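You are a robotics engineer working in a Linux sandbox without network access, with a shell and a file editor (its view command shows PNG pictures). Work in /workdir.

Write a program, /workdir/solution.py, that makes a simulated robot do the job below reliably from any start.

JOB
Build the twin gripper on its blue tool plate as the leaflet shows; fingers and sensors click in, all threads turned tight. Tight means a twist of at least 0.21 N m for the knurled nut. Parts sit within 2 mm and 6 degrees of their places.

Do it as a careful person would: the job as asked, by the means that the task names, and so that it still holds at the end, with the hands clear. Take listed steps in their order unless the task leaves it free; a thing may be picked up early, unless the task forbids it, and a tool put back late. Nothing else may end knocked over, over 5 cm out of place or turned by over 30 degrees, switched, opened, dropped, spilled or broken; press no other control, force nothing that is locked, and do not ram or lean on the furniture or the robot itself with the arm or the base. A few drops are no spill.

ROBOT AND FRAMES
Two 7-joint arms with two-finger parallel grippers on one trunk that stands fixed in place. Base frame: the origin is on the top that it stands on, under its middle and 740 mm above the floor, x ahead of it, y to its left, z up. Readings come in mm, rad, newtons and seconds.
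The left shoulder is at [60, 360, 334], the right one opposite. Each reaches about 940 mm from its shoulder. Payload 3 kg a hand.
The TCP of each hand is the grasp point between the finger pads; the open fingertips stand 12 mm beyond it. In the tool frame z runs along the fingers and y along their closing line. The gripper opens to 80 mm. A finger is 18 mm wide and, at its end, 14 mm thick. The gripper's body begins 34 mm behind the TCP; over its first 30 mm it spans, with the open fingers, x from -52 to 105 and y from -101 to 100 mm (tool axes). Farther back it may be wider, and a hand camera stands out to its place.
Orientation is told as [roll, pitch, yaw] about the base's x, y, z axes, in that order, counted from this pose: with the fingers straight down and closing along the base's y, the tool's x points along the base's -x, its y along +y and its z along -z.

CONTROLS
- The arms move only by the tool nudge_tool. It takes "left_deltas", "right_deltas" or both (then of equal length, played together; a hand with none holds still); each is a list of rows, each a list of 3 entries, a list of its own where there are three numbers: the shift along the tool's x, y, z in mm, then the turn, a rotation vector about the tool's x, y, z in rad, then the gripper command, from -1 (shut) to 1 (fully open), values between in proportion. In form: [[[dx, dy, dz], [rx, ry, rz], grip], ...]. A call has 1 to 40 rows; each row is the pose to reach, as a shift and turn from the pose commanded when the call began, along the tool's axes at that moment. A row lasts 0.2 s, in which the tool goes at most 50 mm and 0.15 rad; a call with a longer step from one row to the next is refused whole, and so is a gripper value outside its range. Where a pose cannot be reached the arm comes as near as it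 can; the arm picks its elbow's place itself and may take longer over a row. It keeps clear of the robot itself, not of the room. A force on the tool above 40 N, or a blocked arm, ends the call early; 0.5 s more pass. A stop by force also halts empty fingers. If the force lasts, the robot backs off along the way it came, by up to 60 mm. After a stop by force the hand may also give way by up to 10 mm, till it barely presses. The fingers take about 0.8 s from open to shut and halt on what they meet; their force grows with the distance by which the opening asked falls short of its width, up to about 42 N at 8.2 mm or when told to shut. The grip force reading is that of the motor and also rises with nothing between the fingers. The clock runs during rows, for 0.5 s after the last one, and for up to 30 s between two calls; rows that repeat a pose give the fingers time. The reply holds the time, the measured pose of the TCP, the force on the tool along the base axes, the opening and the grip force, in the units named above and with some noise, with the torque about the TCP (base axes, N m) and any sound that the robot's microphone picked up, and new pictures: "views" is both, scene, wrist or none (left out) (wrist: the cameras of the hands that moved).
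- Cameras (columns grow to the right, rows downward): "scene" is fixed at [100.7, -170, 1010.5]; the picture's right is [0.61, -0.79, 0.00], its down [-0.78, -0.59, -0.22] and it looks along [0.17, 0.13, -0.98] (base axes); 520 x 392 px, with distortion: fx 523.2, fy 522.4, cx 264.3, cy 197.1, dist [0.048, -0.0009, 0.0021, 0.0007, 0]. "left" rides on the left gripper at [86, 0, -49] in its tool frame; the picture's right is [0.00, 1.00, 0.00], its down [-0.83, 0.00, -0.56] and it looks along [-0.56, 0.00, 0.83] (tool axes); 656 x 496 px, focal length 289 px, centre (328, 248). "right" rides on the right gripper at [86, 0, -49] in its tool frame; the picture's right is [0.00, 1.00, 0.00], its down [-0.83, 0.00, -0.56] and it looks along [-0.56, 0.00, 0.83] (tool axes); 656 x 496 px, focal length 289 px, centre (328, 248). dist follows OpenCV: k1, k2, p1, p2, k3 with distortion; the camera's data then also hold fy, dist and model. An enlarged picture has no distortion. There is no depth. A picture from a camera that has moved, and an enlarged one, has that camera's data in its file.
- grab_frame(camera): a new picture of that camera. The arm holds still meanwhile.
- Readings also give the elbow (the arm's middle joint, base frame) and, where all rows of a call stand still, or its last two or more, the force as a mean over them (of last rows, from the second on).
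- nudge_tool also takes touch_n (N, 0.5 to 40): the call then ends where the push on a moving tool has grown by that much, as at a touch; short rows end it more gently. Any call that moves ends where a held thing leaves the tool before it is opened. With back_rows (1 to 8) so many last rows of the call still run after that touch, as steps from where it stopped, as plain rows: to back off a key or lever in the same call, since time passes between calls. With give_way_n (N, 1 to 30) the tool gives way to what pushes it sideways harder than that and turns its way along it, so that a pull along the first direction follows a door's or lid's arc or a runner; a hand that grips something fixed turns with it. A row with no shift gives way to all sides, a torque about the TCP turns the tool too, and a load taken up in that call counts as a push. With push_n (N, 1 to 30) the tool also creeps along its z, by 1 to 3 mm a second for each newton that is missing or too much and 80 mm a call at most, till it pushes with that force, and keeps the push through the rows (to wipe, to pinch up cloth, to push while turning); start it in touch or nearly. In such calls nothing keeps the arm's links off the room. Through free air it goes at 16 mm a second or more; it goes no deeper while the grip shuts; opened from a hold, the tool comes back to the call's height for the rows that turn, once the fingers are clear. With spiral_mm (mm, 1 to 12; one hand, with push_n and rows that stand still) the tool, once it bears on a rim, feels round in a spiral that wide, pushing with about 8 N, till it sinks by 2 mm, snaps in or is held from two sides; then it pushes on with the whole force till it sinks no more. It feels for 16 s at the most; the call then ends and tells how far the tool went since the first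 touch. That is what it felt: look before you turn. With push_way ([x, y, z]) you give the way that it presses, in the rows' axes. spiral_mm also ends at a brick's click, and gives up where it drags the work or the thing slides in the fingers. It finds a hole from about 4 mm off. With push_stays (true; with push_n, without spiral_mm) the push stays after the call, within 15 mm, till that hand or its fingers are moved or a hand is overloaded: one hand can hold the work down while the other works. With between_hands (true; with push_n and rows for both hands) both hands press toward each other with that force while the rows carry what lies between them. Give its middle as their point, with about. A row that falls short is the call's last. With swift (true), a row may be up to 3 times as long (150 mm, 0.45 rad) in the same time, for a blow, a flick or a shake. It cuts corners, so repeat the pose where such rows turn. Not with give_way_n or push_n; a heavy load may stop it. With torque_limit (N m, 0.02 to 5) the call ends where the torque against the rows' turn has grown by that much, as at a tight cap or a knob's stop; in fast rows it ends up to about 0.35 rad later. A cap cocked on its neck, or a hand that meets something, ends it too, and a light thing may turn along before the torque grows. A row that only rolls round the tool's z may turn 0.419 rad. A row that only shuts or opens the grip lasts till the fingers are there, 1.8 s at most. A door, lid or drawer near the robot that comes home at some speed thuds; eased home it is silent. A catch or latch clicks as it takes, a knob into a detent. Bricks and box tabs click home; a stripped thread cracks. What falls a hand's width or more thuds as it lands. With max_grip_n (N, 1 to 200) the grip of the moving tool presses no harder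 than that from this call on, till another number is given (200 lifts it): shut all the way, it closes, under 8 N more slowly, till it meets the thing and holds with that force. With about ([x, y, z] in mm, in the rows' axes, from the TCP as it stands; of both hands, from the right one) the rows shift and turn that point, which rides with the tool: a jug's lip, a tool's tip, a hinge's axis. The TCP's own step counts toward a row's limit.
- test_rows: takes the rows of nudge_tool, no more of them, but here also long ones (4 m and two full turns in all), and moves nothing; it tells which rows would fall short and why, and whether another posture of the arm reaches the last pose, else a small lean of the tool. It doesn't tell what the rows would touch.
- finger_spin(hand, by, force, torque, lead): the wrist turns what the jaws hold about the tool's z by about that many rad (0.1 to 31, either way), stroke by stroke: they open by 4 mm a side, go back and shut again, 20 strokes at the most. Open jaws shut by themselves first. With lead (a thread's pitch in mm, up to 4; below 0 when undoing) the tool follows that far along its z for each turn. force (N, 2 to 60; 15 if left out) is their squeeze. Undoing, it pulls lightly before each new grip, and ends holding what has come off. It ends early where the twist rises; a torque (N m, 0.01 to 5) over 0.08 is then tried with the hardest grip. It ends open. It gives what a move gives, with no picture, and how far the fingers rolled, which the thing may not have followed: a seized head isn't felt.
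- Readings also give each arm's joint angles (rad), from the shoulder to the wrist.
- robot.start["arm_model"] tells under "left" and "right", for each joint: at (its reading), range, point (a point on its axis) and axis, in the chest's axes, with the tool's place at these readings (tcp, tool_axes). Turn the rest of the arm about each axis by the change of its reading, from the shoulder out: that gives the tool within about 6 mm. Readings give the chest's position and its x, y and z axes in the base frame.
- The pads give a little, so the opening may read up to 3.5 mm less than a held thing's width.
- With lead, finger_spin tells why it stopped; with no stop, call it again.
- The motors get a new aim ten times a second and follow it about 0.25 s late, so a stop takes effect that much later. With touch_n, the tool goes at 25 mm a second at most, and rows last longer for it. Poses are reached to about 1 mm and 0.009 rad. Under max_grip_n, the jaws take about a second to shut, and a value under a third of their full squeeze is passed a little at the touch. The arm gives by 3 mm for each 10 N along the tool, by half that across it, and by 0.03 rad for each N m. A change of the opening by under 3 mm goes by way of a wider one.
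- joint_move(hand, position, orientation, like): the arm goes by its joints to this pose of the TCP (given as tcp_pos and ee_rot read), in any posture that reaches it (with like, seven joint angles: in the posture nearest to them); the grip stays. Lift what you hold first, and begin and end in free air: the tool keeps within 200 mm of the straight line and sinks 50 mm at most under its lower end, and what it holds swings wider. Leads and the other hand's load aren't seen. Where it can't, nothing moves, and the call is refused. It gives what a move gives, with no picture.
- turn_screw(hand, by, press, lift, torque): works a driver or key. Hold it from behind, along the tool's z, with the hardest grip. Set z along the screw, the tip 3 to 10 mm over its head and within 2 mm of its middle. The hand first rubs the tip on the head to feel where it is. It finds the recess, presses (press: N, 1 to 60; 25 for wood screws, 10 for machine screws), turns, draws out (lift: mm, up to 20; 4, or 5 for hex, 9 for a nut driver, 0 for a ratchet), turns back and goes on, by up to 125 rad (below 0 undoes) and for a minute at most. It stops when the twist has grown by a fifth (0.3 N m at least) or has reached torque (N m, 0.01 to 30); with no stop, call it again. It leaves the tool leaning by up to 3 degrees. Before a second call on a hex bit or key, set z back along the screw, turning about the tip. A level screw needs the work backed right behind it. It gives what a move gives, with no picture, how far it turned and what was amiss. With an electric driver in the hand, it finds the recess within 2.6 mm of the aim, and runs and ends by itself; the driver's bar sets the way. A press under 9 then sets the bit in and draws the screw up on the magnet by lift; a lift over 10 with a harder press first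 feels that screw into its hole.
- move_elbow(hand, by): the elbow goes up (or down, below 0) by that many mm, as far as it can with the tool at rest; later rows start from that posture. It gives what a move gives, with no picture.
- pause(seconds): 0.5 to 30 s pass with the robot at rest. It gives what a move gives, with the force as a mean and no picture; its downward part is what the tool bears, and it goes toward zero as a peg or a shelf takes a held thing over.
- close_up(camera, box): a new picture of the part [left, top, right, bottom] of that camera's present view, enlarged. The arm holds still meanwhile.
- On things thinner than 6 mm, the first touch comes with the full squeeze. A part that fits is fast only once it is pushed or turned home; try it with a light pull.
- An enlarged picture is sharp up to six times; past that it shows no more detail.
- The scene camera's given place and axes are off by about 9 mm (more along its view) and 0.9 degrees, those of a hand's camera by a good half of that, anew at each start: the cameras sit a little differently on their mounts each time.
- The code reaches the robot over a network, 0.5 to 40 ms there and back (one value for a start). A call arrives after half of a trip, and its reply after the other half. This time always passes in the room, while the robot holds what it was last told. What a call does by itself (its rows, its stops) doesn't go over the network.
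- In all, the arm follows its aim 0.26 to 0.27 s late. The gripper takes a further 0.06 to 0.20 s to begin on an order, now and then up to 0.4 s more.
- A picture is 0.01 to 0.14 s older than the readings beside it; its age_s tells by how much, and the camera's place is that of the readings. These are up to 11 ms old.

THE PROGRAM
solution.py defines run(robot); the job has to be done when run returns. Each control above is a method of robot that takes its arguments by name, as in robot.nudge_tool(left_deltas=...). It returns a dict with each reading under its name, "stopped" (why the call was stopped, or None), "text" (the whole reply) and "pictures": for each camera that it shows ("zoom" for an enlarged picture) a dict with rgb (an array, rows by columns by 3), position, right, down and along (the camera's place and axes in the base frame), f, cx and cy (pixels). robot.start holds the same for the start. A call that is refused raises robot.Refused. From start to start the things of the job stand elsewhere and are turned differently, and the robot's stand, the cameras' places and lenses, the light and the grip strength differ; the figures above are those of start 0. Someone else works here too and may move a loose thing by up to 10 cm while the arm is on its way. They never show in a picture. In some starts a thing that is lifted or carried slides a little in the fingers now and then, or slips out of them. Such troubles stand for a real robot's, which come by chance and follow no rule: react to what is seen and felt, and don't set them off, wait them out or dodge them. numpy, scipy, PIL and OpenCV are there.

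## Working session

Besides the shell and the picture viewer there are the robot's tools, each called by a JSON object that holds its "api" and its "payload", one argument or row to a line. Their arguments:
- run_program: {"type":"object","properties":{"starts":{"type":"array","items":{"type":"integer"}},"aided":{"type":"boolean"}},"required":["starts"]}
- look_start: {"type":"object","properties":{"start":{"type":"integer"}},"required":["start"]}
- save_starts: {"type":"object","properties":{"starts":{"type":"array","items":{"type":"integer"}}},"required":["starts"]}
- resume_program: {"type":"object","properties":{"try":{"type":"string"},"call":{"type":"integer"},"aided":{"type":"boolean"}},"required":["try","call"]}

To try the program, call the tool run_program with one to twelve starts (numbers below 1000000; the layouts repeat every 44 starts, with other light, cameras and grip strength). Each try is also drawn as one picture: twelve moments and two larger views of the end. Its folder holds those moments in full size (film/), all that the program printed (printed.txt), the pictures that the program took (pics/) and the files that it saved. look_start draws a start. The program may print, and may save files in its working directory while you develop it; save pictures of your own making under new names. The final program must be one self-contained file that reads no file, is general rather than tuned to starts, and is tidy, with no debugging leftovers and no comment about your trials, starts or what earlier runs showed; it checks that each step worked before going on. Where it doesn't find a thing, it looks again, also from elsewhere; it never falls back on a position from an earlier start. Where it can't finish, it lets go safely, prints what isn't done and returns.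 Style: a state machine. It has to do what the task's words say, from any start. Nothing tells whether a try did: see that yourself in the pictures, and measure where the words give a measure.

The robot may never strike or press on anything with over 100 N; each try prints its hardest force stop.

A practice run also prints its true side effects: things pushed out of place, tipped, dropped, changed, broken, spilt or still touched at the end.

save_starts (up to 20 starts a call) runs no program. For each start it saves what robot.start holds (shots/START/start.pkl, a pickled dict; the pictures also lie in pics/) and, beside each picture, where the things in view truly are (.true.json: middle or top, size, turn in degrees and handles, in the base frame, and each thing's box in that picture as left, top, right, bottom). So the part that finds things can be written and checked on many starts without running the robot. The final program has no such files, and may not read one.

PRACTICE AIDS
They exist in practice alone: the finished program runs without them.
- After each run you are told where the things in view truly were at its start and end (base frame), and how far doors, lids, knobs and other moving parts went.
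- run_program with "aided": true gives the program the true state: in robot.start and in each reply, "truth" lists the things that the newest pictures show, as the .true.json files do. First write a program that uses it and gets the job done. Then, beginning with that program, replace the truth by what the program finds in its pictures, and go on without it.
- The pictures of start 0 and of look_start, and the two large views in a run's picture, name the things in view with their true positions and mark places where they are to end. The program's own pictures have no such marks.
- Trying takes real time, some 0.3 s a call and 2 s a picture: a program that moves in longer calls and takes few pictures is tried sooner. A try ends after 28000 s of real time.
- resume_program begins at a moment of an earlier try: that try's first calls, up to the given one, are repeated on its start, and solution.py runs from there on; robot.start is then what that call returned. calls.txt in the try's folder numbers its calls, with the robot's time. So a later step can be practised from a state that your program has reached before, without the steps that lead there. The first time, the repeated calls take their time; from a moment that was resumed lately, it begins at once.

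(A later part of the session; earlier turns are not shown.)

```bash
cd /workdir && wc -l src/*.py dev_*.py && ls runs | tail
```

```text
   76 src/a_head.py
  224 src/b_shapes.py
  180 src/c_vision.py
  181 src/d_space.py
  204 src/e_arm.py
  113 src/f_search.py
  197 src/g_scene.py
  235 src/h_plan.py
  354 src/i_build.py
   64 dev_log.py
   33 dev_record.py
 1861 total
014_start16
014_start19
014_start21
014_start38
014_start4
014_start40
014_start46
014_start47
015_start0
015_start12
```

```bash
cd /workdir && cat src/a_head.py src/b_shapes.py src/c_vision.py
```

```text
"""Builds the twin gripper on its tool plate.

The hand cameras survey the mat and are calibrated on the plate. A state machine then fetches
one part after the other, fits it by sight and touch, and checks it before it goes on.
Lengths are in mm, angles in rad, and a pose is a 4 x 4 matrix in the base frame.
"""
import functools
import itertools
from dataclasses import dataclass, field

import cv2
import numpy as np
from scipy import ndimage
from scipy.spatial.transform import Rotation


# ---------------------------------------------------------------- poses

X, Y, Z = np.eye(3)
DOWN = np.diag([-1.0, 1.0, -1.0, 1.0])  # the tool with its fingers straight down


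def shift(x=0.0, y=0.0, z=0.0):
    pose = np.eye(4)
    pose[:3, 3] = x, y, z
    return pose


def turn(vector):
    pose = np.eye(4)
    pose[:3, :3] = Rotation.from_rotvec(vector).as_matrix()
    return pose


def twist(six):
    """The pose made of a shift and a rotation vector."""
    return shift(*six[:3]) @ turn(six[3:])


def untwist(pose):
    return np.r_[pose[:3, 3], Rotation.from_matrix(pose[:3, :3]).as_rotvec()]


def inverse(pose):
    return np.linalg.inv(pose)


def carry(pose, points):
    """Points given in a frame, in the frame that holds its pose (or each of its poses)."""
    return np.asarray(points) @ np.swapaxes(pose[..., :3, :3], -1, -2) + pose[..., None, :3, 3]


def unit(vectors):
    return vectors / np.maximum(np.linalg.norm(vectors, axis=-1, keepdims=True), 1e-9)


def distance(a, b):
    """How far two poses are apart, seen from above."""
    return float(np.linalg.norm(a[:2, 3] - b[:2, 3]))


def spread(low, high, step):
    """Evenly spaced values from low to high, at most a step apart."""
    return np.linspace(low, high, int(np.ceil(abs(high - low) / step)) + 1)


def circle(count):
    return np.arange(count) * 2 * np.pi / count


class Trouble(Exception):
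    """A step did not go as planned."""


class NoWay(Trouble):
    """An arm cannot get to where it should go."""


# ---------------------------------------------------------------- shapes

def line(a, b, step):
    """Samples of a straight edge: rows of a point and the edge's direction there."""
    a, b = np.asarray(a, float), np.asarray(b, float)
    count = max(1, round(np.linalg.norm(b - a) / step))
    points = a + (b - a) * ((np.arange(count) + 0.5) / count)[:, None]
    return np.hstack([points, np.tile(unit(b - a), (count, 1))])


def ring(x, y, z, radius, step):
    angle = circle(max(10, round(2 * np.pi * radius / step)))
    cos, sin, flat = np.cos(angle), np.sin(angle), np.zeros_like(angle)
    return np.c_[x + radius * cos, y + radius * sin, z + flat, -sin, cos, flat]


def across_slab(start, way, low, high):
    """Between which shares of its way a ray is within the bounds."""
    way = np.where(abs(way) < 1e-9, 1e-9, way)
    a, b = (low - start) / way, (high - start) / way
    return np.minimum(a, b), np.maximum(a, b)


class Box:
    """A block; one without thickness is a mark on a face."""

    def __init__(self, a, b, paint=None):
        self.low, self.high = np.minimum(a, b).astype(float), np.maximum(a, b).astype(float)
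        self.paint = paint
        self.flat = (self.high - self.low).min() == 0
        self.corners = np.array(list(itertools.product(*zip(self.low, self.high))))

    def moved(self, offset):
        return Box(self.low + offset, self.high + offset, self.paint)

    def holds(self, points, margin=0.0):
        return ((points >= self.low - margin) & (points <= self.high + margin)).all(-1)

    def blocks(self, points, eye):
        enter, leave = across_slab(points, eye - points, self.low + 0.2, self.high - 0.2)
        return np.maximum(enter.max(-1), 0) < np.minimum(leave.min(-1), 1)

    def skin(self, step):
        """Points on the faces, with their normals."""
        faces = []
        for axis, (level, sign) in itertools.product(range(3), ((self.low, -1), (self.high, 1))):
            lines = [spread(low, high, step) for low, high in zip(self.low, self.high)]
            lines[axis] = level[axis:axis + 1]
            face = np.stack(np.meshgrid(*lines), -1).reshape(-1, 3)
            faces.append(np.hstack([face, np.tile(sign * np.eye(3)[axis], (len(face), 1))]))
        return np.vstack(faces)

    def inner(self, depth):
        """The same shape with its faces' borders left out by so much."""
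        depth = np.minimum(depth, (self.high - self.low) / 2)
        return Box(self.low + depth, self.high - depth), depth

    def edges(self, step):
        corners = np.unique(self.corners, axis=0)
        return np.vstack([line(a, b, step) for a, b in itertools.combinations(corners, 2)
                          if np.count_nonzero(a - b) == 1])

    def outline(self, eye, step):
        return np.zeros((0, 6))


class Rod:
    """An upright cylinder with chamfered ends; one without height is a round mark."""

    def __init__(self, radius, bottom, top, paint=None, at=(0, 0), chamfer=0.0):
        self.radius, self.bottom, self.top, self.chamfer = radius, bottom, top, chamfer
        self.at, self.paint, self.flat = np.array(at, float), paint, bottom == top

    def moved(self, offset):
        return Rod(self.radius, self.bottom + offset[2], self.top + offset[2], self.paint,
                   self.at + offset[:2], self.chamfer)

    def holds(self, points, margin=0.0):
        return ((np.linalg.norm(points[..., :2] - self.at, axis=-1) <= self.radius + margin)
                & (points[..., 2] >= self.bottom - margin) & (points[..., 2] <= self.top + margin))

    def blocks(self, points, eye):
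        way = eye - points
        enter, leave = across_slab(points[:, 2], way[:, 2], self.bottom + 0.2, self.top - 0.2)
        enter, leave = np.maximum(enter, 0), np.minimum(leave, 1)
        offset, way = points[:, :2] - self.at, way[:, :2]
        nearest = np.clip(-(offset * way).sum(1) / ((way ** 2).sum(1) + 1e-9), enter, leave)
        return (enter < leave) & (np.linalg.norm(offset + nearest[:, None] * way, axis=1) < self.radius - 0.2)

    def skin(self, step):
        faces = []
        for z in spread(self.bottom, self.top, step):
            rim = ring(*self.at, z, self.radius, step)
            faces.append(np.hstack([rim[:, :3], np.cross(rim[:, 3:], Z)]))
        for (z, sign), radius in itertools.product(((self.bottom, -1), (self.top, 1)),
                                                   spread(0, self.radius, step)[1:]):
            rim = ring(*self.at, z, radius, step)
            faces.append(np.hstack([rim[:, :3], np.tile(sign * Z, (len(rim), 1))]))
        return np.vstack(faces)

    def inner(self, depth):
        depth = np.array([depth, depth, min(depth, (self.top - self.bottom) / 2)])
        return Rod(self.radius - depth[0], self.bottom + depth[2], self.top - depth[2], at=self.at), depth

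    def edges(self, step):
        return np.vstack([ring(*self.at, z, self.radius, step)
                          for z in {self.bottom + self.chamfer, self.top - self.chamfer}])

    def outline(self, eye, step):
        """The two lines along which the side turns away from the eye."""
        offset = eye[:2] - self.at
        if self.flat or np.linalg.norm(offset) < 3 * self.radius:
            return np.zeros((0, 6))
        angles = np.arctan2(offset[1], offset[0]) + np.arccos(self.radius / np.linalg.norm(offset)) * np.r_[-1, 1]
        feet = self.at + self.radius * np.c_[np.cos(angles), np.sin(angles)]
        return np.vstack([line((*foot, self.bottom + 1), (*foot, self.top - 1), step) for foot in feet])


PAINTS = ('mat', 'grey', 'dark', 'blue', 'green', 'orange', 'yellow', 'brass')


class Kind:
    """The shape of one sort of thing, with the samples by which pictures are matched to it."""

    def __init__(self, name, shapes, rests=(np.eye(4),), step=2.0, rounded=False):
        self.name, self.shapes, self.step, self.rounded = name, shapes, step, rounded
        self.solids = [shape for shape in shapes if not shape.flat]
        self.points = np.vstack([solid.skin(1.9)[:, :3] for solid in self.solids])
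        self.coarse = np.vstack([solid.skin(9)[:, :3] for solid in self.solids])
        self.middle = (self.points.min(0) + self.points.max(0)) / 2
        self.radius = np.linalg.norm(self.points - self.middle, axis=1).max()
        self.rests = [self.on_table(rest) for rest in rests]
        self.edges = np.vstack([self.creases(shape) for shape in shapes])
        self.patches = np.vstack([self.painted(shape) for shape in shapes if shape.paint])

    def on_table(self, pose):
        """The pose with the thing's middle over the origin and its lowest point at zero."""
        x, y, _ = carry(pose, [self.middle])[0]
        return shift(-x, -y, -carry(pose, self.points)[:, 2].min()) @ pose

    def holds(self, points, margin=0.0):
        return np.any([solid.holds(points, margin) for solid in self.solids], axis=0)

    def blocks(self, points, eye):
        return np.any([solid.blocks(points, eye) for solid in self.solids], axis=0)

    def creases(self, shape):
        """A shape's edges, less those where it runs flush into another one."""
        edges = shape.edges(self.step)
        if shape.flat or isinstance(shape, Rod):
            return edges
        first = np.roll(edges[:, 3:], 1, axis=1)
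        second = np.roll(first, 1, axis=1)
        filled = sum(self.holds(edges[:, :3] + 0.2 * (a * first + b * second)).astype(int)
                     for a, b in itertools.product((-1, 1), repeat=2))
        return edges[filled % 2 == 1]

    def painted(self, shape):
        """Rows of a point on the open surface, its normal and the number of its paint."""
        inner, depth = shape.inner(1.3)
        skin = inner.skin(1.5 * self.step)
        skin[:, :3] += skin[:, 3:] * depth
        keep = ~self.holds(skin[:, :3] + 0.5 * skin[:, 3:])
        if shape.flat:
            keep &= self.holds(skin[:, :3] - 0.5 * skin[:, 3:]) & (abs(skin[:, 3:]) @ depth == 0)
        else:
            for mark in self.shapes:
                keep &= ~(mark.flat & mark.holds(skin[:, :3], 1.0))
        return np.c_[skin[keep], np.full(keep.sum(), PAINTS.index(shape.paint))]

    def visible_edges(self, eye):
        edges = np.vstack([self.edges] + [solid.outline(eye, self.step) for solid in self.solids])
        rays = unit(eye - edges[:, :3])
        return edges[~self.blocks(edges[:, :3] + 1.2 * rays, eye) & (abs((rays * edges[:, 3:]).sum(1)) < 0.95)]

    def visible_patches(self, eye):
        patches = self.patches[(unit(eye - self.patches[:, :3]) * self.patches[:, 3:6]).sum(1) > 0.35]
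        return patches[~self.blocks(patches[:, :3], eye)]


def finger(name, paint, side):
    """A finger whose blade stands on the given side (in x) of its base."""
    shapes = [Box((-4.5, -4.5, 0), (4.5, 4.5, 9), 'grey'), Box((-8, -8, 9), (8, 8, 21), paint),
              Box((0, -8, 21), (8 * side, 8, 53), paint)]
    rests = [np.eye(4), turn(np.pi / 2 * X), turn(-np.pi / 2 * X), turn(side * np.pi / 2 * Y),
             turn(-side * (np.pi / 2 + 0.245) * Y), turn(np.pi * X)]
    return Kind(name, shapes, rests)


SIDES = (-1, 1)
PLATE = Kind('tool plate', [
    Box((-90, -60, 0), (90, 60, 12), 'blue'), Box((-25, -53, 12), (25, -39, 12), 'grey'),
    *[Rod(4, 12, 27, at=(52 * side, -42), chamfer=1.0) for side in SIDES],
    *[Rod(radius, 12, 12, at=(52 * side, y)) for side in SIDES for radius, y in ((7, 12), (5, 47))]], step=4.0)
BUSH = Kind('centring bush', [
    Rod(6, 0, 19, 'brass', chamfer=1.0), Rod(3, 19, 19, 'dark'), Rod(3, 0, 0, 'dark')],
    [np.eye(4), turn(np.pi / 2 * X)], step=1.5, rounded=True)
BODY = Kind('gripper body', [
    Box((-23, -14, 0), (23, 14, 46), 'grey'), Box((-14, -68, 0), (14, -14, 8), 'grey'),
    *[Box((2.5 * side, -11, 46), (22.5 * side, 11, 58), 'grey') for side in SIDES],
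    *[Box((7.2 * side, -5.3, 58), (17.8 * side, 5.3, 58), 'dark') for side in SIDES],
    Box((-23, -14, 18), (23, -14, 28), 'dark'), Rod(4.6, 8, 8, at=(0, -54))],
    [np.eye(4), turn(np.pi / 2 * Y), turn(-np.pi / 2 * Y), turn(-np.pi / 2 * X), turn(np.pi * X),
     turn(0.72 * X)], step=3.0)
NUT = Kind('knurled nut', [
    Rod(14, 5.7, 16, 'grey', chamfer=0.6), Rod(9, 0, 5.7, 'grey'), Rod(4.3, 16, 16), Rod(4.3, 0, 0)],
    [np.eye(4), turn(np.pi * X), turn(np.pi / 2 * X)], rounded=True)
SENSOR = Kind('sleeve sensor', [
    Rod(4, 0, 8.2, 'grey', chamfer=0.6), Rod(8.4, 8.2, 12.4, 'grey'), Rod(6, 12.4, 32.3, 'grey'),
    Rod(7, 32.3, 58, 'yellow', chamfer=0.4)],
    [np.eye(4), turn(1.6 * X), turn(np.pi * X)], rounded=True)
VEE = finger('vee finger', 'green', 1)
FLAT = finger('flat finger', 'orange', -1)
FINGER_STAND = Kind('finger stand', [
    Box((-40, -40, 0), (40, 40, 13), 'grey'), Box((-60, -12, 0), (60, 12, 4), 'grey'),
    *[Rod(4.5, 4, 7, at=(50 * side, 0)) for side in SIDES],
    *[Box((x - 4.7, y - 4.7, 13), (x + 4.7, y + 4.7, 13)) for x in (-22, 22) for y in (-22, 22)]], step=4.0)
SENSOR_STAND = Kind('sensor stand', [
    Box((-40, -15, 0), (40, 15, 15), 'grey'), Box((-60, -12, 0), (60, 12, 4), 'grey'),
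    *[Rod(4.5, 4, 7, at=(50 * side, 0)) for side in SIDES],
    *[Rod(4.3, 15, 15, at=(22 * side, 0)) for side in SIDES]], step=4.0)
PARTS = (BUSH, BODY, NUT, SENSOR, VEE, FLAT)


# ---------------------------------------------------------------- pictures

PICTURE = np.array([656.0, 496.0])
FOCAL = 289.0
MAT_COLOUR = np.array([-0.31, -0.2, 4.7], np.float32)
CAMERA = shift(86, 0, -49) @ turn(-0.595 * Y) @ turn(np.pi / 2 * Z)  # in the tool frame


def edge_field(image, floor):
    """Per pixel the clear edge that runs there, as cos and sin of twice its normal's angle."""
    dx, dy = (cv2.Sobel(image, cv2.CV_32F, *order, scale=1 / 8) for order in ((1, 0), (0, 1)))
    xx, yy, xy = (cv2.GaussianBlur((a * b).sum(2), (0, 0), 0.6) for a, b in ((dx, dx), (dy, dy), (dx, dy)))
    return np.dstack([xx - yy, 2 * xy]) / (xx + yy + floor ** 2)[..., None]


def sample(image, pixels):
    """An image's values at an array of pixels; zero outside of it."""
    flat = pixels.reshape(-1, 2).astype(np.float32)
    padded = np.resize(flat, (len(flat) // 1000 + 1, 1000, 2))
    values = cv2.remap(image, padded, None, cv2.INTER_LINEAR)
    return values.reshape(-1, *image.shape[2:])[:len(flat)].reshape(pixels.shape[:-1] + image.shape[2:])


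def ramp(values, none, full):
    """Zero at one bound and beyond, one at the other bound and beyond."""
    return np.clip((values - none) / (full - none), 0, 1)


class View:
    """One picture of a hand camera."""

    def __init__(self, picture, arm):
        self.arm, self.opening = arm, arm.width
        self.rgb = picture['rgb']
        self.focal, self.centre = picture['f'], np.array([picture['cx'], picture['cy']]) - 0.5
        self.reported = shift(*picture['position'])
        axes = np.array([picture['right'], picture['down'], picture['along']]).T
        self.reported[:3, :3] = Rotation.from_matrix(axes).as_matrix()
        self.tool = self.reported @ inverse(CAMERA)
        colours = self.colours()[::4, ::4]
        greenish = (abs(colours - MAT_COLOUR) < (0.15, 0.15, 1.2)).all(-1)
        if greenish.mean() > 0.25 and self.focal < 1.5 * FOCAL:
            arm.mat_colour = np.median(colours[greenish], axis=0)

    @property
    def pose(self):
        return self.reported @ self.arm.mount

    @property
    def eye(self):
        return self.pose[:3, 3]

    def project(self, points):
        seen = carry(inverse(self.pose), points)
        return seen[..., :2] / np.maximum(seen[..., 2:], 1) * self.focal + self.centre

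    def scale(self, point):
        """Pixels per mm at a point."""
        return self.focal / max((point - self.eye) @ self.pose[:3, 2], 1)

    def colours(self):
        """Per pixel the logarithms of red over green, of blue over green and of green."""
        red, green, blue = cv2.split(np.log(cv2.GaussianBlur(self.rgb.astype(np.float32), (0, 0), 0.7) + 4))
        return np.dstack([red - green, blue - green, green])

    def paints(self):
        """Per pixel how well it matches each paint (0 to 255), judged against the mat's colour."""
        red, blue, light = cv2.split(self.colours() - self.arm.mat_colour)
        matches = {
            'mat': ramp(np.hypot(red, blue), 0.12, 0.06) * ramp(light, -1.6, -1.1),
            'grey': ramp(np.hypot(red - 0.3, blue - 0.13), 0.22, 0.13) * ramp(light, -1.3, -0.8),
            'dark': ramp(light, -0.3, -0.8),
            'blue': ramp(blue - red, 0.15, 0.4) * ramp(blue, 0.15, 0.3),
            'green': ramp(red, -0.15, -0.4) * ramp(blue, 0.2, 0.0),
            'orange': ramp(red, 0.48, 0.62) * ramp(blue, 0.0, -0.2),
            'yellow': ramp(blue, -0.15, -0.35) * ramp(abs(red - 0.38), 0.25, 0.15) * ramp(light, -0.8, -0.4),
            'brass': ramp(blue - 0.4 * red, -0.1, -0.25) * ramp(abs(red - 0.3), 0.5, 0.38)}
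        return (255 * np.dstack([matches[paint] for paint in PAINTS])).astype(np.uint8)

    def tone(self):
        return cv2.GaussianBlur(np.sqrt(self.rgb.astype(np.float32)), (0, 0), 0.6)

    def edge_field(self):
        return edge_field(self.tone, 0.25)

    def free(self):
        """One where the picture is not covered by the hand itself."""
        mask = np.ones(self.rgb.shape[:2], np.uint8)
        for box in finger_boxes(self.opening) + HAND[:1]:
            corners = box.corners + 1.2 * np.sign(box.corners - box.corners.mean(0))
            hull = cv2.convexHull(self.project(carry(self.tool, corners)).round().astype(np.int32))
            cv2.fillConvexPoly(mask, hull, 0)
        return cv2.erode(mask, np.ones((5, 5), np.uint8), borderValue=0)

    def sees(self, points, others=()):
        """Which points show in the picture, with other things standing in the way."""
        seen = sample(self.free, self.project(points)) > 0
        for other in others:
            if seen.any():
                to_other = inverse(other.pose)
                seen[seen] = ~other.kind.blocks(carry(to_other, points[seen]), carry(to_other, [self.eye])[0])
        return seen

    def edges_of(self, kind, pose, others=()):
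        """The edge samples of a thing that show in this picture, in its own frame."""
        edges = kind.visible_edges(carry(inverse(pose), [self.eye])[0])
        points = carry(pose, edges[:, :3])
        return edges[self.sees(points + 1.2 * unit(self.eye - points), others)]

    def edge_support(self, kind, pose, others):
        """For each edge sample in view, how clearly the picture has an edge along it."""
        edges = self.edges_of(kind, pose, others)
        points, directions = carry(pose, edges[:, :3]), edges[:, 3:] @ pose[:3, :3].T
        du, dv = unit(self.project(points + 0.1 * directions) - self.project(points)).T
        normals = unit(np.cross(points - self.eye, directions))
        found = sample(self.edge_field, self.project(points + np.array([-0.5, 0, 0.5])[:, None, None] * normals))
        return np.max(found[..., 0] * (dv ** 2 - du ** 2) - found[..., 1] * 2 * du * dv, axis=0)

    def paint_support(self, kind, pose, others):
        """For each patch in view, how well it has its paint. Bare metal mirrors the mat unless it faces up."""
        patches = kind.visible_patches(carry(inverse(pose), [self.eye])[0])
        points, normals = carry(pose, patches[:, :3]), patches[:, 3:6] @ pose[:3, :3].T
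        paints = patches[:, 6].astype(int)
        keep = ((paints > PAINTS.index('dark')) | (normals[:, 2] > 0.6)) & self.sees(points + 0.5 * normals, others)
        return sample(self.paints, self.project(points[keep]))[np.arange(keep.sum()), paints[keep]] / 255

    def find_edges(self, points, directions, reach):
        """For each edge sample a plane through the eye and the picture's nearest edge, and a weight."""
        normals = unit(np.cross(points - self.eye, directions))
        pixel = 1 / self.scale(points.mean(0))
        reach = max(reach, 1.3 * pixel)
        step = max(0.5 * pixel, reach / 12)
        offsets = np.arange(-np.ceil(reach / step) - 2, np.ceil(reach / step) + 3) * step
        grid = points[:, None] + normals[:, None] * offsets[:, None]
        profile = np.mean([sample(self.tone, self.project(grid + along * directions[:, None]))
                           for along in (-0.6, 0, 0.6)], axis=0)
        slope = np.linalg.norm(profile[:, 2:] - profile[:, :-2], axis=2)
        before, here, after = slope[:, :-2], slope[:, 1:-1], slope[:, 2:]
        offsets = offsets[2:-2]
        appeal = np.where((here >= before) & (here > after), np.sqrt(here), 0) * np.exp(-(offsets / reach) ** 2)
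        best = np.arange(len(points)), appeal.argmax(1)
        bend = np.maximum(2 * here[best] - before[best] - after[best], 1e-6)
        offset = offsets[best[1]] + step * np.clip((after[best] - before[best]) / bend / 2, -0.5, 0.5)
        weight = (appeal[best] > 0) * here[best] ** 2 / (here[best] ** 2 + 0.5 ** 2)
        return unit(np.cross(points + normals * offset[:, None] - self.eye, directions)), weight


def fit(kind, views, model, spreads, reaches, others=()):
    """The numbers for which model(numbers, view), a pose, lays a thing's edges on the pictures'."""
    spreads = np.asarray(spreads, float)
    numbers = np.zeros(len(spreads))
    for reach in reaches:
        found = []
        for view in views:
            pose = model(numbers, view)
            edges = view.edges_of(kind, pose, others)
            if len(edges) > 5:
                points = carry(pose, edges[:, :3])
                normals, weights = view.find_edges(points, edges[:, 3:] @ pose[:3, :3].T, reach)
                slopes = [((carry(model(numbers + 1e-3 * change, view), edges[:, :3]) - points) * normals).sum(1)
                          for change in np.diag(spreads)]
                noise = np.full(len(points), np.hypot(0.15, 0.4 / view.scale(points.mean(0))))
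                found.append(np.c_[((points - view.eye) * normals).sum(1), weights, noise, 1e3 * np.array(slopes).T])
        if not found:
            break
        found = np.vstack(found)
        (misses, weights, noise), slopes = found[:, :3].T, found[:, 3:]
        step = np.zeros(len(spreads))
        for _ in range(5):
            trust = weights / noise ** 2 / (1 + ((misses + slopes @ step) / np.maximum(noise, reach / 4)) ** 2) / 6
            step = -np.linalg.solve(slopes.T @ (slopes * trust[:, None]) + np.eye(len(spreads)),
                                    slopes.T @ (misses * trust) + numbers / spreads)
        numbers = numbers + step * spreads
    return numbers
```

```bash
cd /workdir && cat src/d_space.py src/e_arm.py
```

```text
# ---------------------------------------------------------------- the robot's shape and its room

HAND = [Box((-21, -104, -111), (21, 104, -35)),     # palm
        Box((-53, -18, -82), (-21, 18, -45)),       # connector
        Box((78, -14, -82), (112, 14, -49)),        # camera
        Box((21, -10, -100), (85, 10, -68)),        # its bracket
        Box((-44, -44, -160), (44, 90, -108))]      # flange
FINGERTIP = 12.5  # how far the fingers reach beyond the TCP
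BALL = np.array([[0, 0, -1]] + [[np.cos(a) * r, np.sin(a) * r, z]
                                for r, z in ((1, 0), (0.7, -0.7)) for a in circle(8)])


@functools.lru_cache(maxsize=64)
def finger_boxes(opening):
    layers = ((9, 0, 15, -5, FINGERTIP), (10, 7, 21, -12, -5), (10, 9, 26.5, -36, -12))
    return [Box((-half, side * (opening / 2 + inner), top), (half, side * (opening / 2 + outer), tip))
            for side in (-1, 1) for half, inner, outer, top, tip in layers]


def shell(boxes, step):
    """Points on the boxes, but for their faces toward the wrist."""
    skin = np.vstack([box.skin(step) for box in boxes])
    return np.unique(skin[skin[:, 5] > -1, :3], axis=0)


HAND_POINTS = shell(HAND, 14)


@functools.lru_cache(maxsize=64)
def hand_points(opening):
    return np.vstack([shell(finger_boxes(opening), 9), HAND_POINTS])


class Relief:
    """The height of whatever stands at each place of the table."""
    CELL = 2.0
    CORNER = np.array([-340.0, -1100.0])
    SIZE = (600, 1100)
    MARGINS = (2, 4, 8, 14, 24)
    NOTHING, WALL = -100.0, 2000.0

    def __init__(self, heights=None):
        self.heights = np.full(self.SIZE, self.NOTHING, np.float32) if heights is None else heights.copy()
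        self.widened = {}

    @classmethod
    def cells(cls, points):
        return tuple(np.clip((points[..., axis] - corner) / cls.CELL + 0.5, 0, size - 1).astype(int)
                     for axis, (corner, size) in enumerate(zip(cls.CORNER, cls.SIZE)))

    @classmethod
    @functools.cache
    def places(cls):
        return np.indices(cls.SIZE) * cls.CELL + cls.CORNER[:, None, None]

    @classmethod
    def of_room(cls, edge=-450.0):
        """The camera mast, the walls, and the shelf that stands beyond the table's right edge."""
        relief = cls()
        x, y = cls.places()
        relief.heights[np.hypot(x, y) < 54] = 42
        relief.heights[(abs(y) < 30) & (x > -30) & (x < 73)] = 102
        relief.heights[(abs(y) < 22) & (x < 24)] = cls.WALL
        relief.heights[(x > 700) | (x < -300) | (y > 980) | (y < edge - 530) | ((x < 0) & (y < edge - 40))] = cls.WALL
        return relief

    def add(self, points):
        np.maximum.at(self.heights, self.cells(points), points[:, 2])
        self.widened = {}
        return self

    def widen(self, margin):
        """The heights with everything made wider by the margin."""
        if margin not in self.widened:
            reach = int(np.ceil(margin / self.CELL))
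            disc = np.hypot(*(np.indices((2 * reach + 1,) * 2) - reach)) <= reach + 0.3
            self.widened[margin] = cv2.dilate(self.heights, disc.astype(np.uint8))
        return self.widened[margin]

    def clearance(self, points, margins=MARGINS):
        """The room that each set of points has; zero or less where it touches something."""
        cells, heights = np.ravel_multi_index(self.cells(points), self.SIZE), points[..., 2].astype(np.float32)
        return np.max([np.minimum((heights - self.widen(margin).take(cells)).min(-1), margin)
                       for margin in margins], axis=0)


class Kinematics:
    """Joint angles to poses and back, for many poses at once."""
    PARKED = np.array([-1.05, -0.3, 0.0, 2.3, 0.0, 1.14, -0.8])
    RADII = np.array([72, 64, 62, 58, 58, 64, 64, 64, 60, 60, 60, 56, 44, 56, 56, 56, 48.0])
    TRUNK, WRIST = slice(0, 5), slice(13, None)  # which of these balls belong to the arm's foot and to its end
    SLACK = 0.45  # a distance from the joints' ends that is wide enough

    def __init__(self, start, side):
        model = start['arm_model'][side]
        chest = shift(*start['chest position'])
        chest[:3, :3] = np.array(start['chest axes']).T
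        tool = shift(*model['tcp'])
        tool[:3, :3] = np.array(model['tool_axes']).T
        self.tool = chest @ tool
        self.zero = np.array(model['at'])
        self.low, self.high = np.array(model['range']).T
        self.points = carry(chest, model['point'])
        self.axes = unit(np.array(model['axis']) @ chest[:3, :3].T)
        self.shoulder = self.points[0]
        self.inner_side = -np.sign(self.forward(0 * self.zero[None])[2][0, 5, 1] * self.shoulder[1])

    def forward(self, joints):
        """The tool's poses, and a point and the direction of each joint's axis."""
        frame = np.tile(np.eye(4), (len(joints), 1, 1))
        points, axes = [], []
        for point, axis, angle in zip(self.points, self.axes, (joints - self.zero).T):
            points.append(frame[:, :3, :3] @ point + frame[:, :3, 3])
            axes.append(frame[:, :3, :3] @ axis)
            frame[:, :3, :3] = frame[:, :3, :3] @ Rotation.from_rotvec(angle[:, None] * axis).as_matrix()
            frame[:, :3, 3] = points[-1] - frame[:, :3, :3] @ point
        return frame @ self.tool, np.stack(points, 1), np.stack(axes, 1)

    def solve(self, poses, seeds):
        """Joint angles near the seeds but away from the joints' ends, and whether they reach the poses."""
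        joints = np.array(seeds, float)
        miss = np.ones(len(joints))
        for turn_number in range(22):
            todo = np.flatnonzero((miss > 3e-4) & ((miss < 0.15) | (turn_number < 10)))
            if not len(todo):
                break
            tool, points, axes = self.forward(joints[todo])
            spin = Rotation.from_matrix(poses[todo, :3, :3] @ np.swapaxes(tool[:, :3, :3], 1, 2))
            error = np.hstack([(poses[todo, :3, 3] - tool[:, :3, 3]) / 300, spin.as_rotvec()])
            miss[todo] = np.linalg.norm(error, axis=1)
            slopes = np.concatenate([np.cross(axes, tool[:, None, :3, 3] - points) / 300, axes], 2)
            ease = np.clip(joints[todo], self.low + self.SLACK, self.high - self.SLACK) - joints[todo]
            ease *= 0.5 * (turn_number < 10)
            error -= (ease[:, None] @ slopes)[:, 0]
            normal = np.swapaxes(slopes, 1, 2) @ slopes + 1e-3 * np.eye(6)
            step = ease + (slopes @ np.linalg.solve(normal, error[..., None]))[..., 0]
            step /= np.maximum(1, abs(step).max(1, keepdims=True) / 0.5)
            joints[todo] = np.clip(joints[todo] + step, self.low + 0.03, self.high - 0.03)
        return joints, miss < 2e-3

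    def seeds(self, poses, swivel, flip):
        """Rough joint angles for the poses, with the third and the fifth joint as given."""
        wrist = poses[:, :3, 3] - 210 * poses[:, :3, 2] - self.shoulder
        bearing = np.arctan2(wrist[:, 1], wrist[:, 0])
        seeds = np.tile([0, 0.3, swivel, 2.8, flip, 0.1, 0] if flip else [0, 0.2, swivel, 2.2, 0, 0.75, 0], (len(poses), 1))
        seeds[:, 0] = np.sign(self.axes[0, 2]) * bearing - swivel
        tool, _, axes = self.forward(seeds)
        rest = np.swapaxes(tool[:, :3, :3], 1, 2) @ poses[:, :3, :3]
        roll = np.arctan2(rest[:, 1, 0] - rest[:, 0, 1], rest[:, 0, 0] + rest[:, 1, 1])
        middle = (self.low[6] + self.high[6]) / 2
        seeds[:, 6] = (roll * (axes[:, 6] * tool[:, :3, 2]).sum(1) - middle + np.pi) % (2 * np.pi) - np.pi + middle
        return seeds

    def slack(self, joints):
        """How far each posture is from a joint's end and from a stretched elbow."""
        ends = np.minimum(joints - self.low, self.high - joints)
        ends[:, 3] = np.minimum(2 * ends[:, 3], joints[:, 3] - 0.7)
        return ends.min(1)

    def balls(self, joints):
        """The middles of balls that cover the arm, from its foot to its flange."""
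        tool, points, axes = self.forward(joints)
        shoulder, top, elbow, wrist, flange = (points[:, i] for i in (1, 2, 3, 4, 6))
        back = axes[:, 4] * np.sign(((elbow - wrist) * axes[:, 4]).sum(1, keepdims=True))
        return np.stack(
            [shoulder - drop * Z for drop in (310, 220, 130)]
            + [shoulder + side * 72 * axes[:, 1] for side in SIDES]
            + [shoulder + share * (top - shoulder) for share in (0.25, 0.55, 0.85)]
            + [elbow + side * 52 * axes[:, 3] for side in SIDES]
            + [wrist + length * back + self.inner_side * offset * axes[:, 5]
               for length, offset in ((300, 0), (205, 25), (105, 80), (0, 75), (0, 0))]
            + [flange - length * tool[:, :3, 2] for length in (130, 55)], 1)


def gap_to_balls(points, radii, balls, ball_radii):
    """The least gap between each set of points (or balls) and its set of balls."""
    square = ((points ** 2).sum(-1)[..., None] + (balls ** 2).sum(-1)[..., None, :]
              - 2 * points @ np.swapaxes(balls, -1, -2))
    return (np.sqrt(np.maximum(square, 0)) - np.reshape(radii, (-1, 1)) - ball_radii).min((-1, -2))


# ---------------------------------------------------------------- one arm

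class Arm:
    """Moves one arm and keeps its readings."""
    APART = 12.0  # what the robot keeps between its own links
    STYLES = [(0, 0, 1.0)] + [(sign * swivel, sign * flip, share) for sign in SIDES  # third joint, fifth joint, merit
                              for swivel, flip, share in ((0.7, 0, 0.9), (0, 1.2, 0.6), (0, 2.3, 0.5))]

    def __init__(self, robot, side):
        self.robot, self.side = robot, side
        self.kinematics = Kinematics(robot.start, side)
        self.other = None
        self.dice = np.random.default_rng(0)
        self.mount = np.eye(4)      # the hand camera's true pose in its reported one
        self.mat_colour = MAT_COLOUR
        self.load = np.zeros((0, 3))  # points of what the fingers hold, in the tool frame
        self.bias = np.eye(4)       # the tool's pose as the camera's place gives it, against the readings
        self.read(robot.start)
        self.aim = self.pose
        self.opening = self.width

    def read(self, reply):
        self.pose = (self.bias @ shift(*reply[f'{self.side}_tcp_pos'])
                     @ turn(Rotation.from_euler('xyz', reply[f'{self.side}_ee_rot']).as_rotvec()) @ DOWN)
        self.joints = np.array(reply[f'{self.side}_joint angles'])
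        self.force = np.array(reply[f'{self.side}_force'])
        self.moment = np.array(reply[f'{self.side}_moment'])
        self.width = reply[f'{self.side}_grip_width']
        self.squeeze = reply[f'{self.side}_grasp_force']
        self.stopped = reply['stopped']
        self.text = reply['text']

    # -- planning

    def other_balls(self, joints):
        """Balls that cover the other arm and its hand in a posture, and their radii."""
        other = self.other.kinematics
        hand = carry(other.forward(joints[None])[0][0], [(30, y, -60) for y in (-60, 0, 60)])
        return np.vstack([other.balls(joints[None])[0], hand]), np.r_[Kinematics.RADII, 85, 85, 85]

    def hand_room(self, poses, relief, opening, others):
        """The hand's clearance from the table, the things on it and the other arm."""
        hand = carry(poses, hand_points(opening))
        return np.min([relief.clearance(hand), 10 * (hand[..., 2].min(1) - 1), hand[:, -len(HAND_POINTS):, 2].min(1) - 2,
                       gap_to_balls(hand[:, ::3], 0, *others) - self.APART], axis=0)

    def arm_room(self, joints, relief, others):
        """The clearance of the arm's links, and that of the hand from the arm's own foot."""
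        balls, radii = self.kinematics.balls(joints), Kinematics.RADII
        trunk, wrist, links = Kinematics.TRUNK, Kinematics.WRIST, slice(Kinematics.TRUNK.stop, None)
        skin = (balls[:, links, None] + radii[links, None, None] * BALL).reshape(len(joints), -1, 3)
        hand = carry(self.kinematics.forward(joints)[0], HAND_POINTS[::3])
        return np.min([relief.clearance(skin),
                       gap_to_balls(balls[:, links], radii[links], *others) - self.APART,
                       gap_to_balls(balls[:, wrist], radii[wrist], balls[:, trunk], radii[trunk]) - self.APART,
                       gap_to_balls(hand, 0, balls[:, trunk], radii[trunk]) - self.APART], axis=0)

    def postures(self, poses, relief, opening, rise=0.0):
        """For each pose its best posture, that posture after a rise, and their merit (zero: none)."""
        poses, kinematics = np.reshape(poses, (-1, 4, 4)), self.kinematics
        raised, others = shift(z=rise) @ poses, self.other_balls(Kinematics.PARKED)
        best, merit, hand_room = np.zeros((2, len(poses), 7)), np.zeros(len(poses)), np.zeros(len(poses))
        reach = np.linalg.norm((carry(poses, [-210 * Z])[:, 0] - kinematics.shoulder)[:, :2], axis=1)
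        for todo in np.array_split(np.flatnonzero(reach < 790), len(poses) // 400 + 1):
            hand_room[todo] = self.hand_room(poses[todo], relief, opening, others)
        for swivel, flip, share in self.STYLES:
            todo = np.flatnonzero((hand_room >= 2) & (merit < 0.9 * share * np.sqrt(ramp(hand_room, 0, 20)))
                                  & (reach < (350 if flip else 790)))
            if len(todo):
                low, reached = kinematics.solve(poses[todo], kinematics.seeds(poses[todo], swivel, flip))
                todo, low = todo[reached], low[reached]
            if len(todo):
                high, reached = kinematics.solve(raised[todo], low)
                slack = np.minimum(kinematics.slack(low), kinematics.slack(high))
                room = np.min([hand_room[todo], self.arm_room(low, relief, others), self.arm_room(high, relief, others)], 0)
                value = share * np.sqrt(ramp(room, 0, 20) * ramp(slack, 0, Kinematics.SLACK))
                better = reached & (slack > 0.1) & (room >= 2) & (value > merit[todo])
                merit[todo[better]] = value[better]
                best[:, todo[better]] = low[better], high[better]
        return best[0], best[1], merit

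    def path_room(self, postures, relief):
        """The clearance at each step of a way through the postures."""
        steps = np.vstack([a + (b - a) * spread(0, 1, 0.04 / max(abs(b - a).max(), 0.04))[:, None]
                           for a, b in zip(postures, postures[1:])])
        poses, others = self.kinematics.forward(steps)[0], self.other_balls(self.other.joints)
        rooms = [self.hand_room(poses, relief, round(self.width), others), self.arm_room(steps, relief, others)]
        if len(self.load):
            rooms.append(relief.clearance(carry(poses, self.load)))
        return np.min(rooms, axis=0)

    def routes(self, goal):
        """Ways to a posture, as lists of postures: straight on, ever higher, then by detours."""
        ends = np.array([self.joints, goal])
        poses = self.kinematics.forward(ends)[0]
        yield [goal]
        raised = [[], []]
        for height in (140, 190, 250, 330):
            poses[:, 2, 3] = np.maximum(poses[:, 2, 3], height)
            tops, reached = self.kinematics.solve(poses, ends)
            for i in np.flatnonzero(reached & (abs(tops - ends).max(1) > 0.03)):
                raised[i] = [tops[i]]
                yield raised[0] + raised[1] + [goal]
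        shares = self.dice.uniform(0.25, 0.75, (90, 1))
        vias = ends[0] + shares * (ends[1] - ends[0])
        vias[:, :4] += self.dice.normal(0, (0.2, 0.25, 0.4, 0.25), (90, 4))
        vias[:, 5] = np.pi - vias[:, 1] - vias[:, 3]
        heights = self.kinematics.forward(vias)[0][:, 2, 3]
        vias = vias[(self.kinematics.slack(vias) > 0.15) & (heights > 170) & (heights < 480)]
        for via in sorted(vias, key=lambda via: np.linalg.norm(via - ends, axis=1).sum())[:24]:
            yield [via, goal]
            if raised[0] or raised[1]:
                yield raised[0] + [via] + raised[1] + [goal]

    # -- moving

    def travel(self, goal, relief):
        """Goes to a posture by the first route that leaves enough room."""
        best, best_room = None, 0.0
        for route in self.routes(goal):
            room = self.path_room([self.joints] + route, relief)
            steps = np.arange(len(room))
            wanted = np.minimum(np.minimum(room[0] + 2 * steps, room[-1] + 2 * steps[::-1]), 14)
            share = np.min(np.where(room >= wanted - 0.5, 1, room / np.maximum(wanted, 1)))
            if share > best_room:
                best, best_room = route, share
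            if best_room >= 1:
                break
        if best is None:
            raise NoWay(f'no free way for the {self.side} arm')
        for joints in best:
            self.jump(joints)

    def jump(self, joints):
        pose = self.kinematics.forward(joints[None])[0][0]
        angles = Rotation.from_matrix((pose @ DOWN)[:3, :3]).as_euler('xyz')
        try:
            self.read(self.robot.joint_move(hand=self.side, position=pose[:3, 3].tolist(),
                                            orientation=angles.tolist(), like=joints.tolist()))
        except self.robot.Refused as refusal:
            raise NoWay(f'the {self.side} arm refused to move: {refusal}') from refusal
        self.aim = self.pose
        if self.stopped:
            raise Trouble(self.stopped)

    def park(self, relief):
        off = abs(self.joints - Kinematics.PARKED)
        if off[[1, 3, 5]].max() > 0.1 or off[[0, 2]].sum() > 0.5:
            self.travel(Kinematics.PARKED, relief)

    def move(self, goal=None, opening=None, step=40.0, roll=0.14, rest=0, **options):
        """Moves the tool in a straight line; tells whether it went all the way."""
        goal = self.aim if goal is None else goal
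        self.opening = self.opening if opening is None else float(np.clip(opening, 0, 80))
        way = untwist(inverse(self.aim) @ goal)
        count = int(np.ceil(max(np.linalg.norm(way[:3]) / step, np.linalg.norm(way[3:]) / roll, 1e-6)))
        count = min(count, 40 - rest)
        shares = [(i + 1) / count for i in range(count)] + [1.0] * rest
        rows = [[(way[:3] * share).tolist(), (way[3:] * share).tolist(), self.opening / 40 - 1]
                for share in shares]
        self.read(self.robot.nudge_tool(**{f'{self.side}_deltas': rows}, **options))
        short = 'out of reach' in self.text
        if self.stopped and "row's line" in self.stopped and np.linalg.norm(way[:3]) > 0.1:
            gone = untwist(inverse(self.aim) @ self.pose)[:3]
            self.aim = self.aim @ twist(way * (gone @ way[:3]) / (way[:3] @ way[:3]))
        elif self.stopped or short or 'push_n' in options:
            self.aim = self.pose
        else:
            self.aim = goal
        return not self.stopped and not short

    def rise(self, height, **options):
        return self.move(shift(z=height) @ self.aim, **options)

    def ease(self):
        """Gives way until the hand barely presses on anything."""
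        for _ in range(3):
            if np.linalg.norm(self.force) > 3.5:
                self.move(shift(*self.force * (0.12, 0.12, 0.25)) @ self.aim, rest=1)

    def pause(self):
        self.read(self.robot.pause(seconds=0.5))

    # -- looking

    def camera(self, tool):
        return tool @ CAMERA @ self.mount

    def look(self, at=None, zoom=1.0):
        """A picture from the hand's camera, enlarged round a point if one is given."""
        if at is None:
            picture = self.robot.grab_frame(camera=self.side)['pictures'][self.side]
        else:
            seen = carry(inverse(self.camera(self.pose)), [at])[0]
            half = PICTURE / 2 / zoom
            middle = np.clip(PICTURE / 2 + FOCAL * seen[:2] / seen[2], half, PICTURE - half)
            box = np.r_[middle - half, middle + half].round().astype(int).tolist()
            picture = self.robot.close_up(camera=self.side, box=box)['pictures']['zoom']
        view = View(picture, self)
        self.bias = shift(*(view.tool - self.pose)[:3, 3]) @ self.bias
        self.aim = self.pose = view.tool
        return view
```

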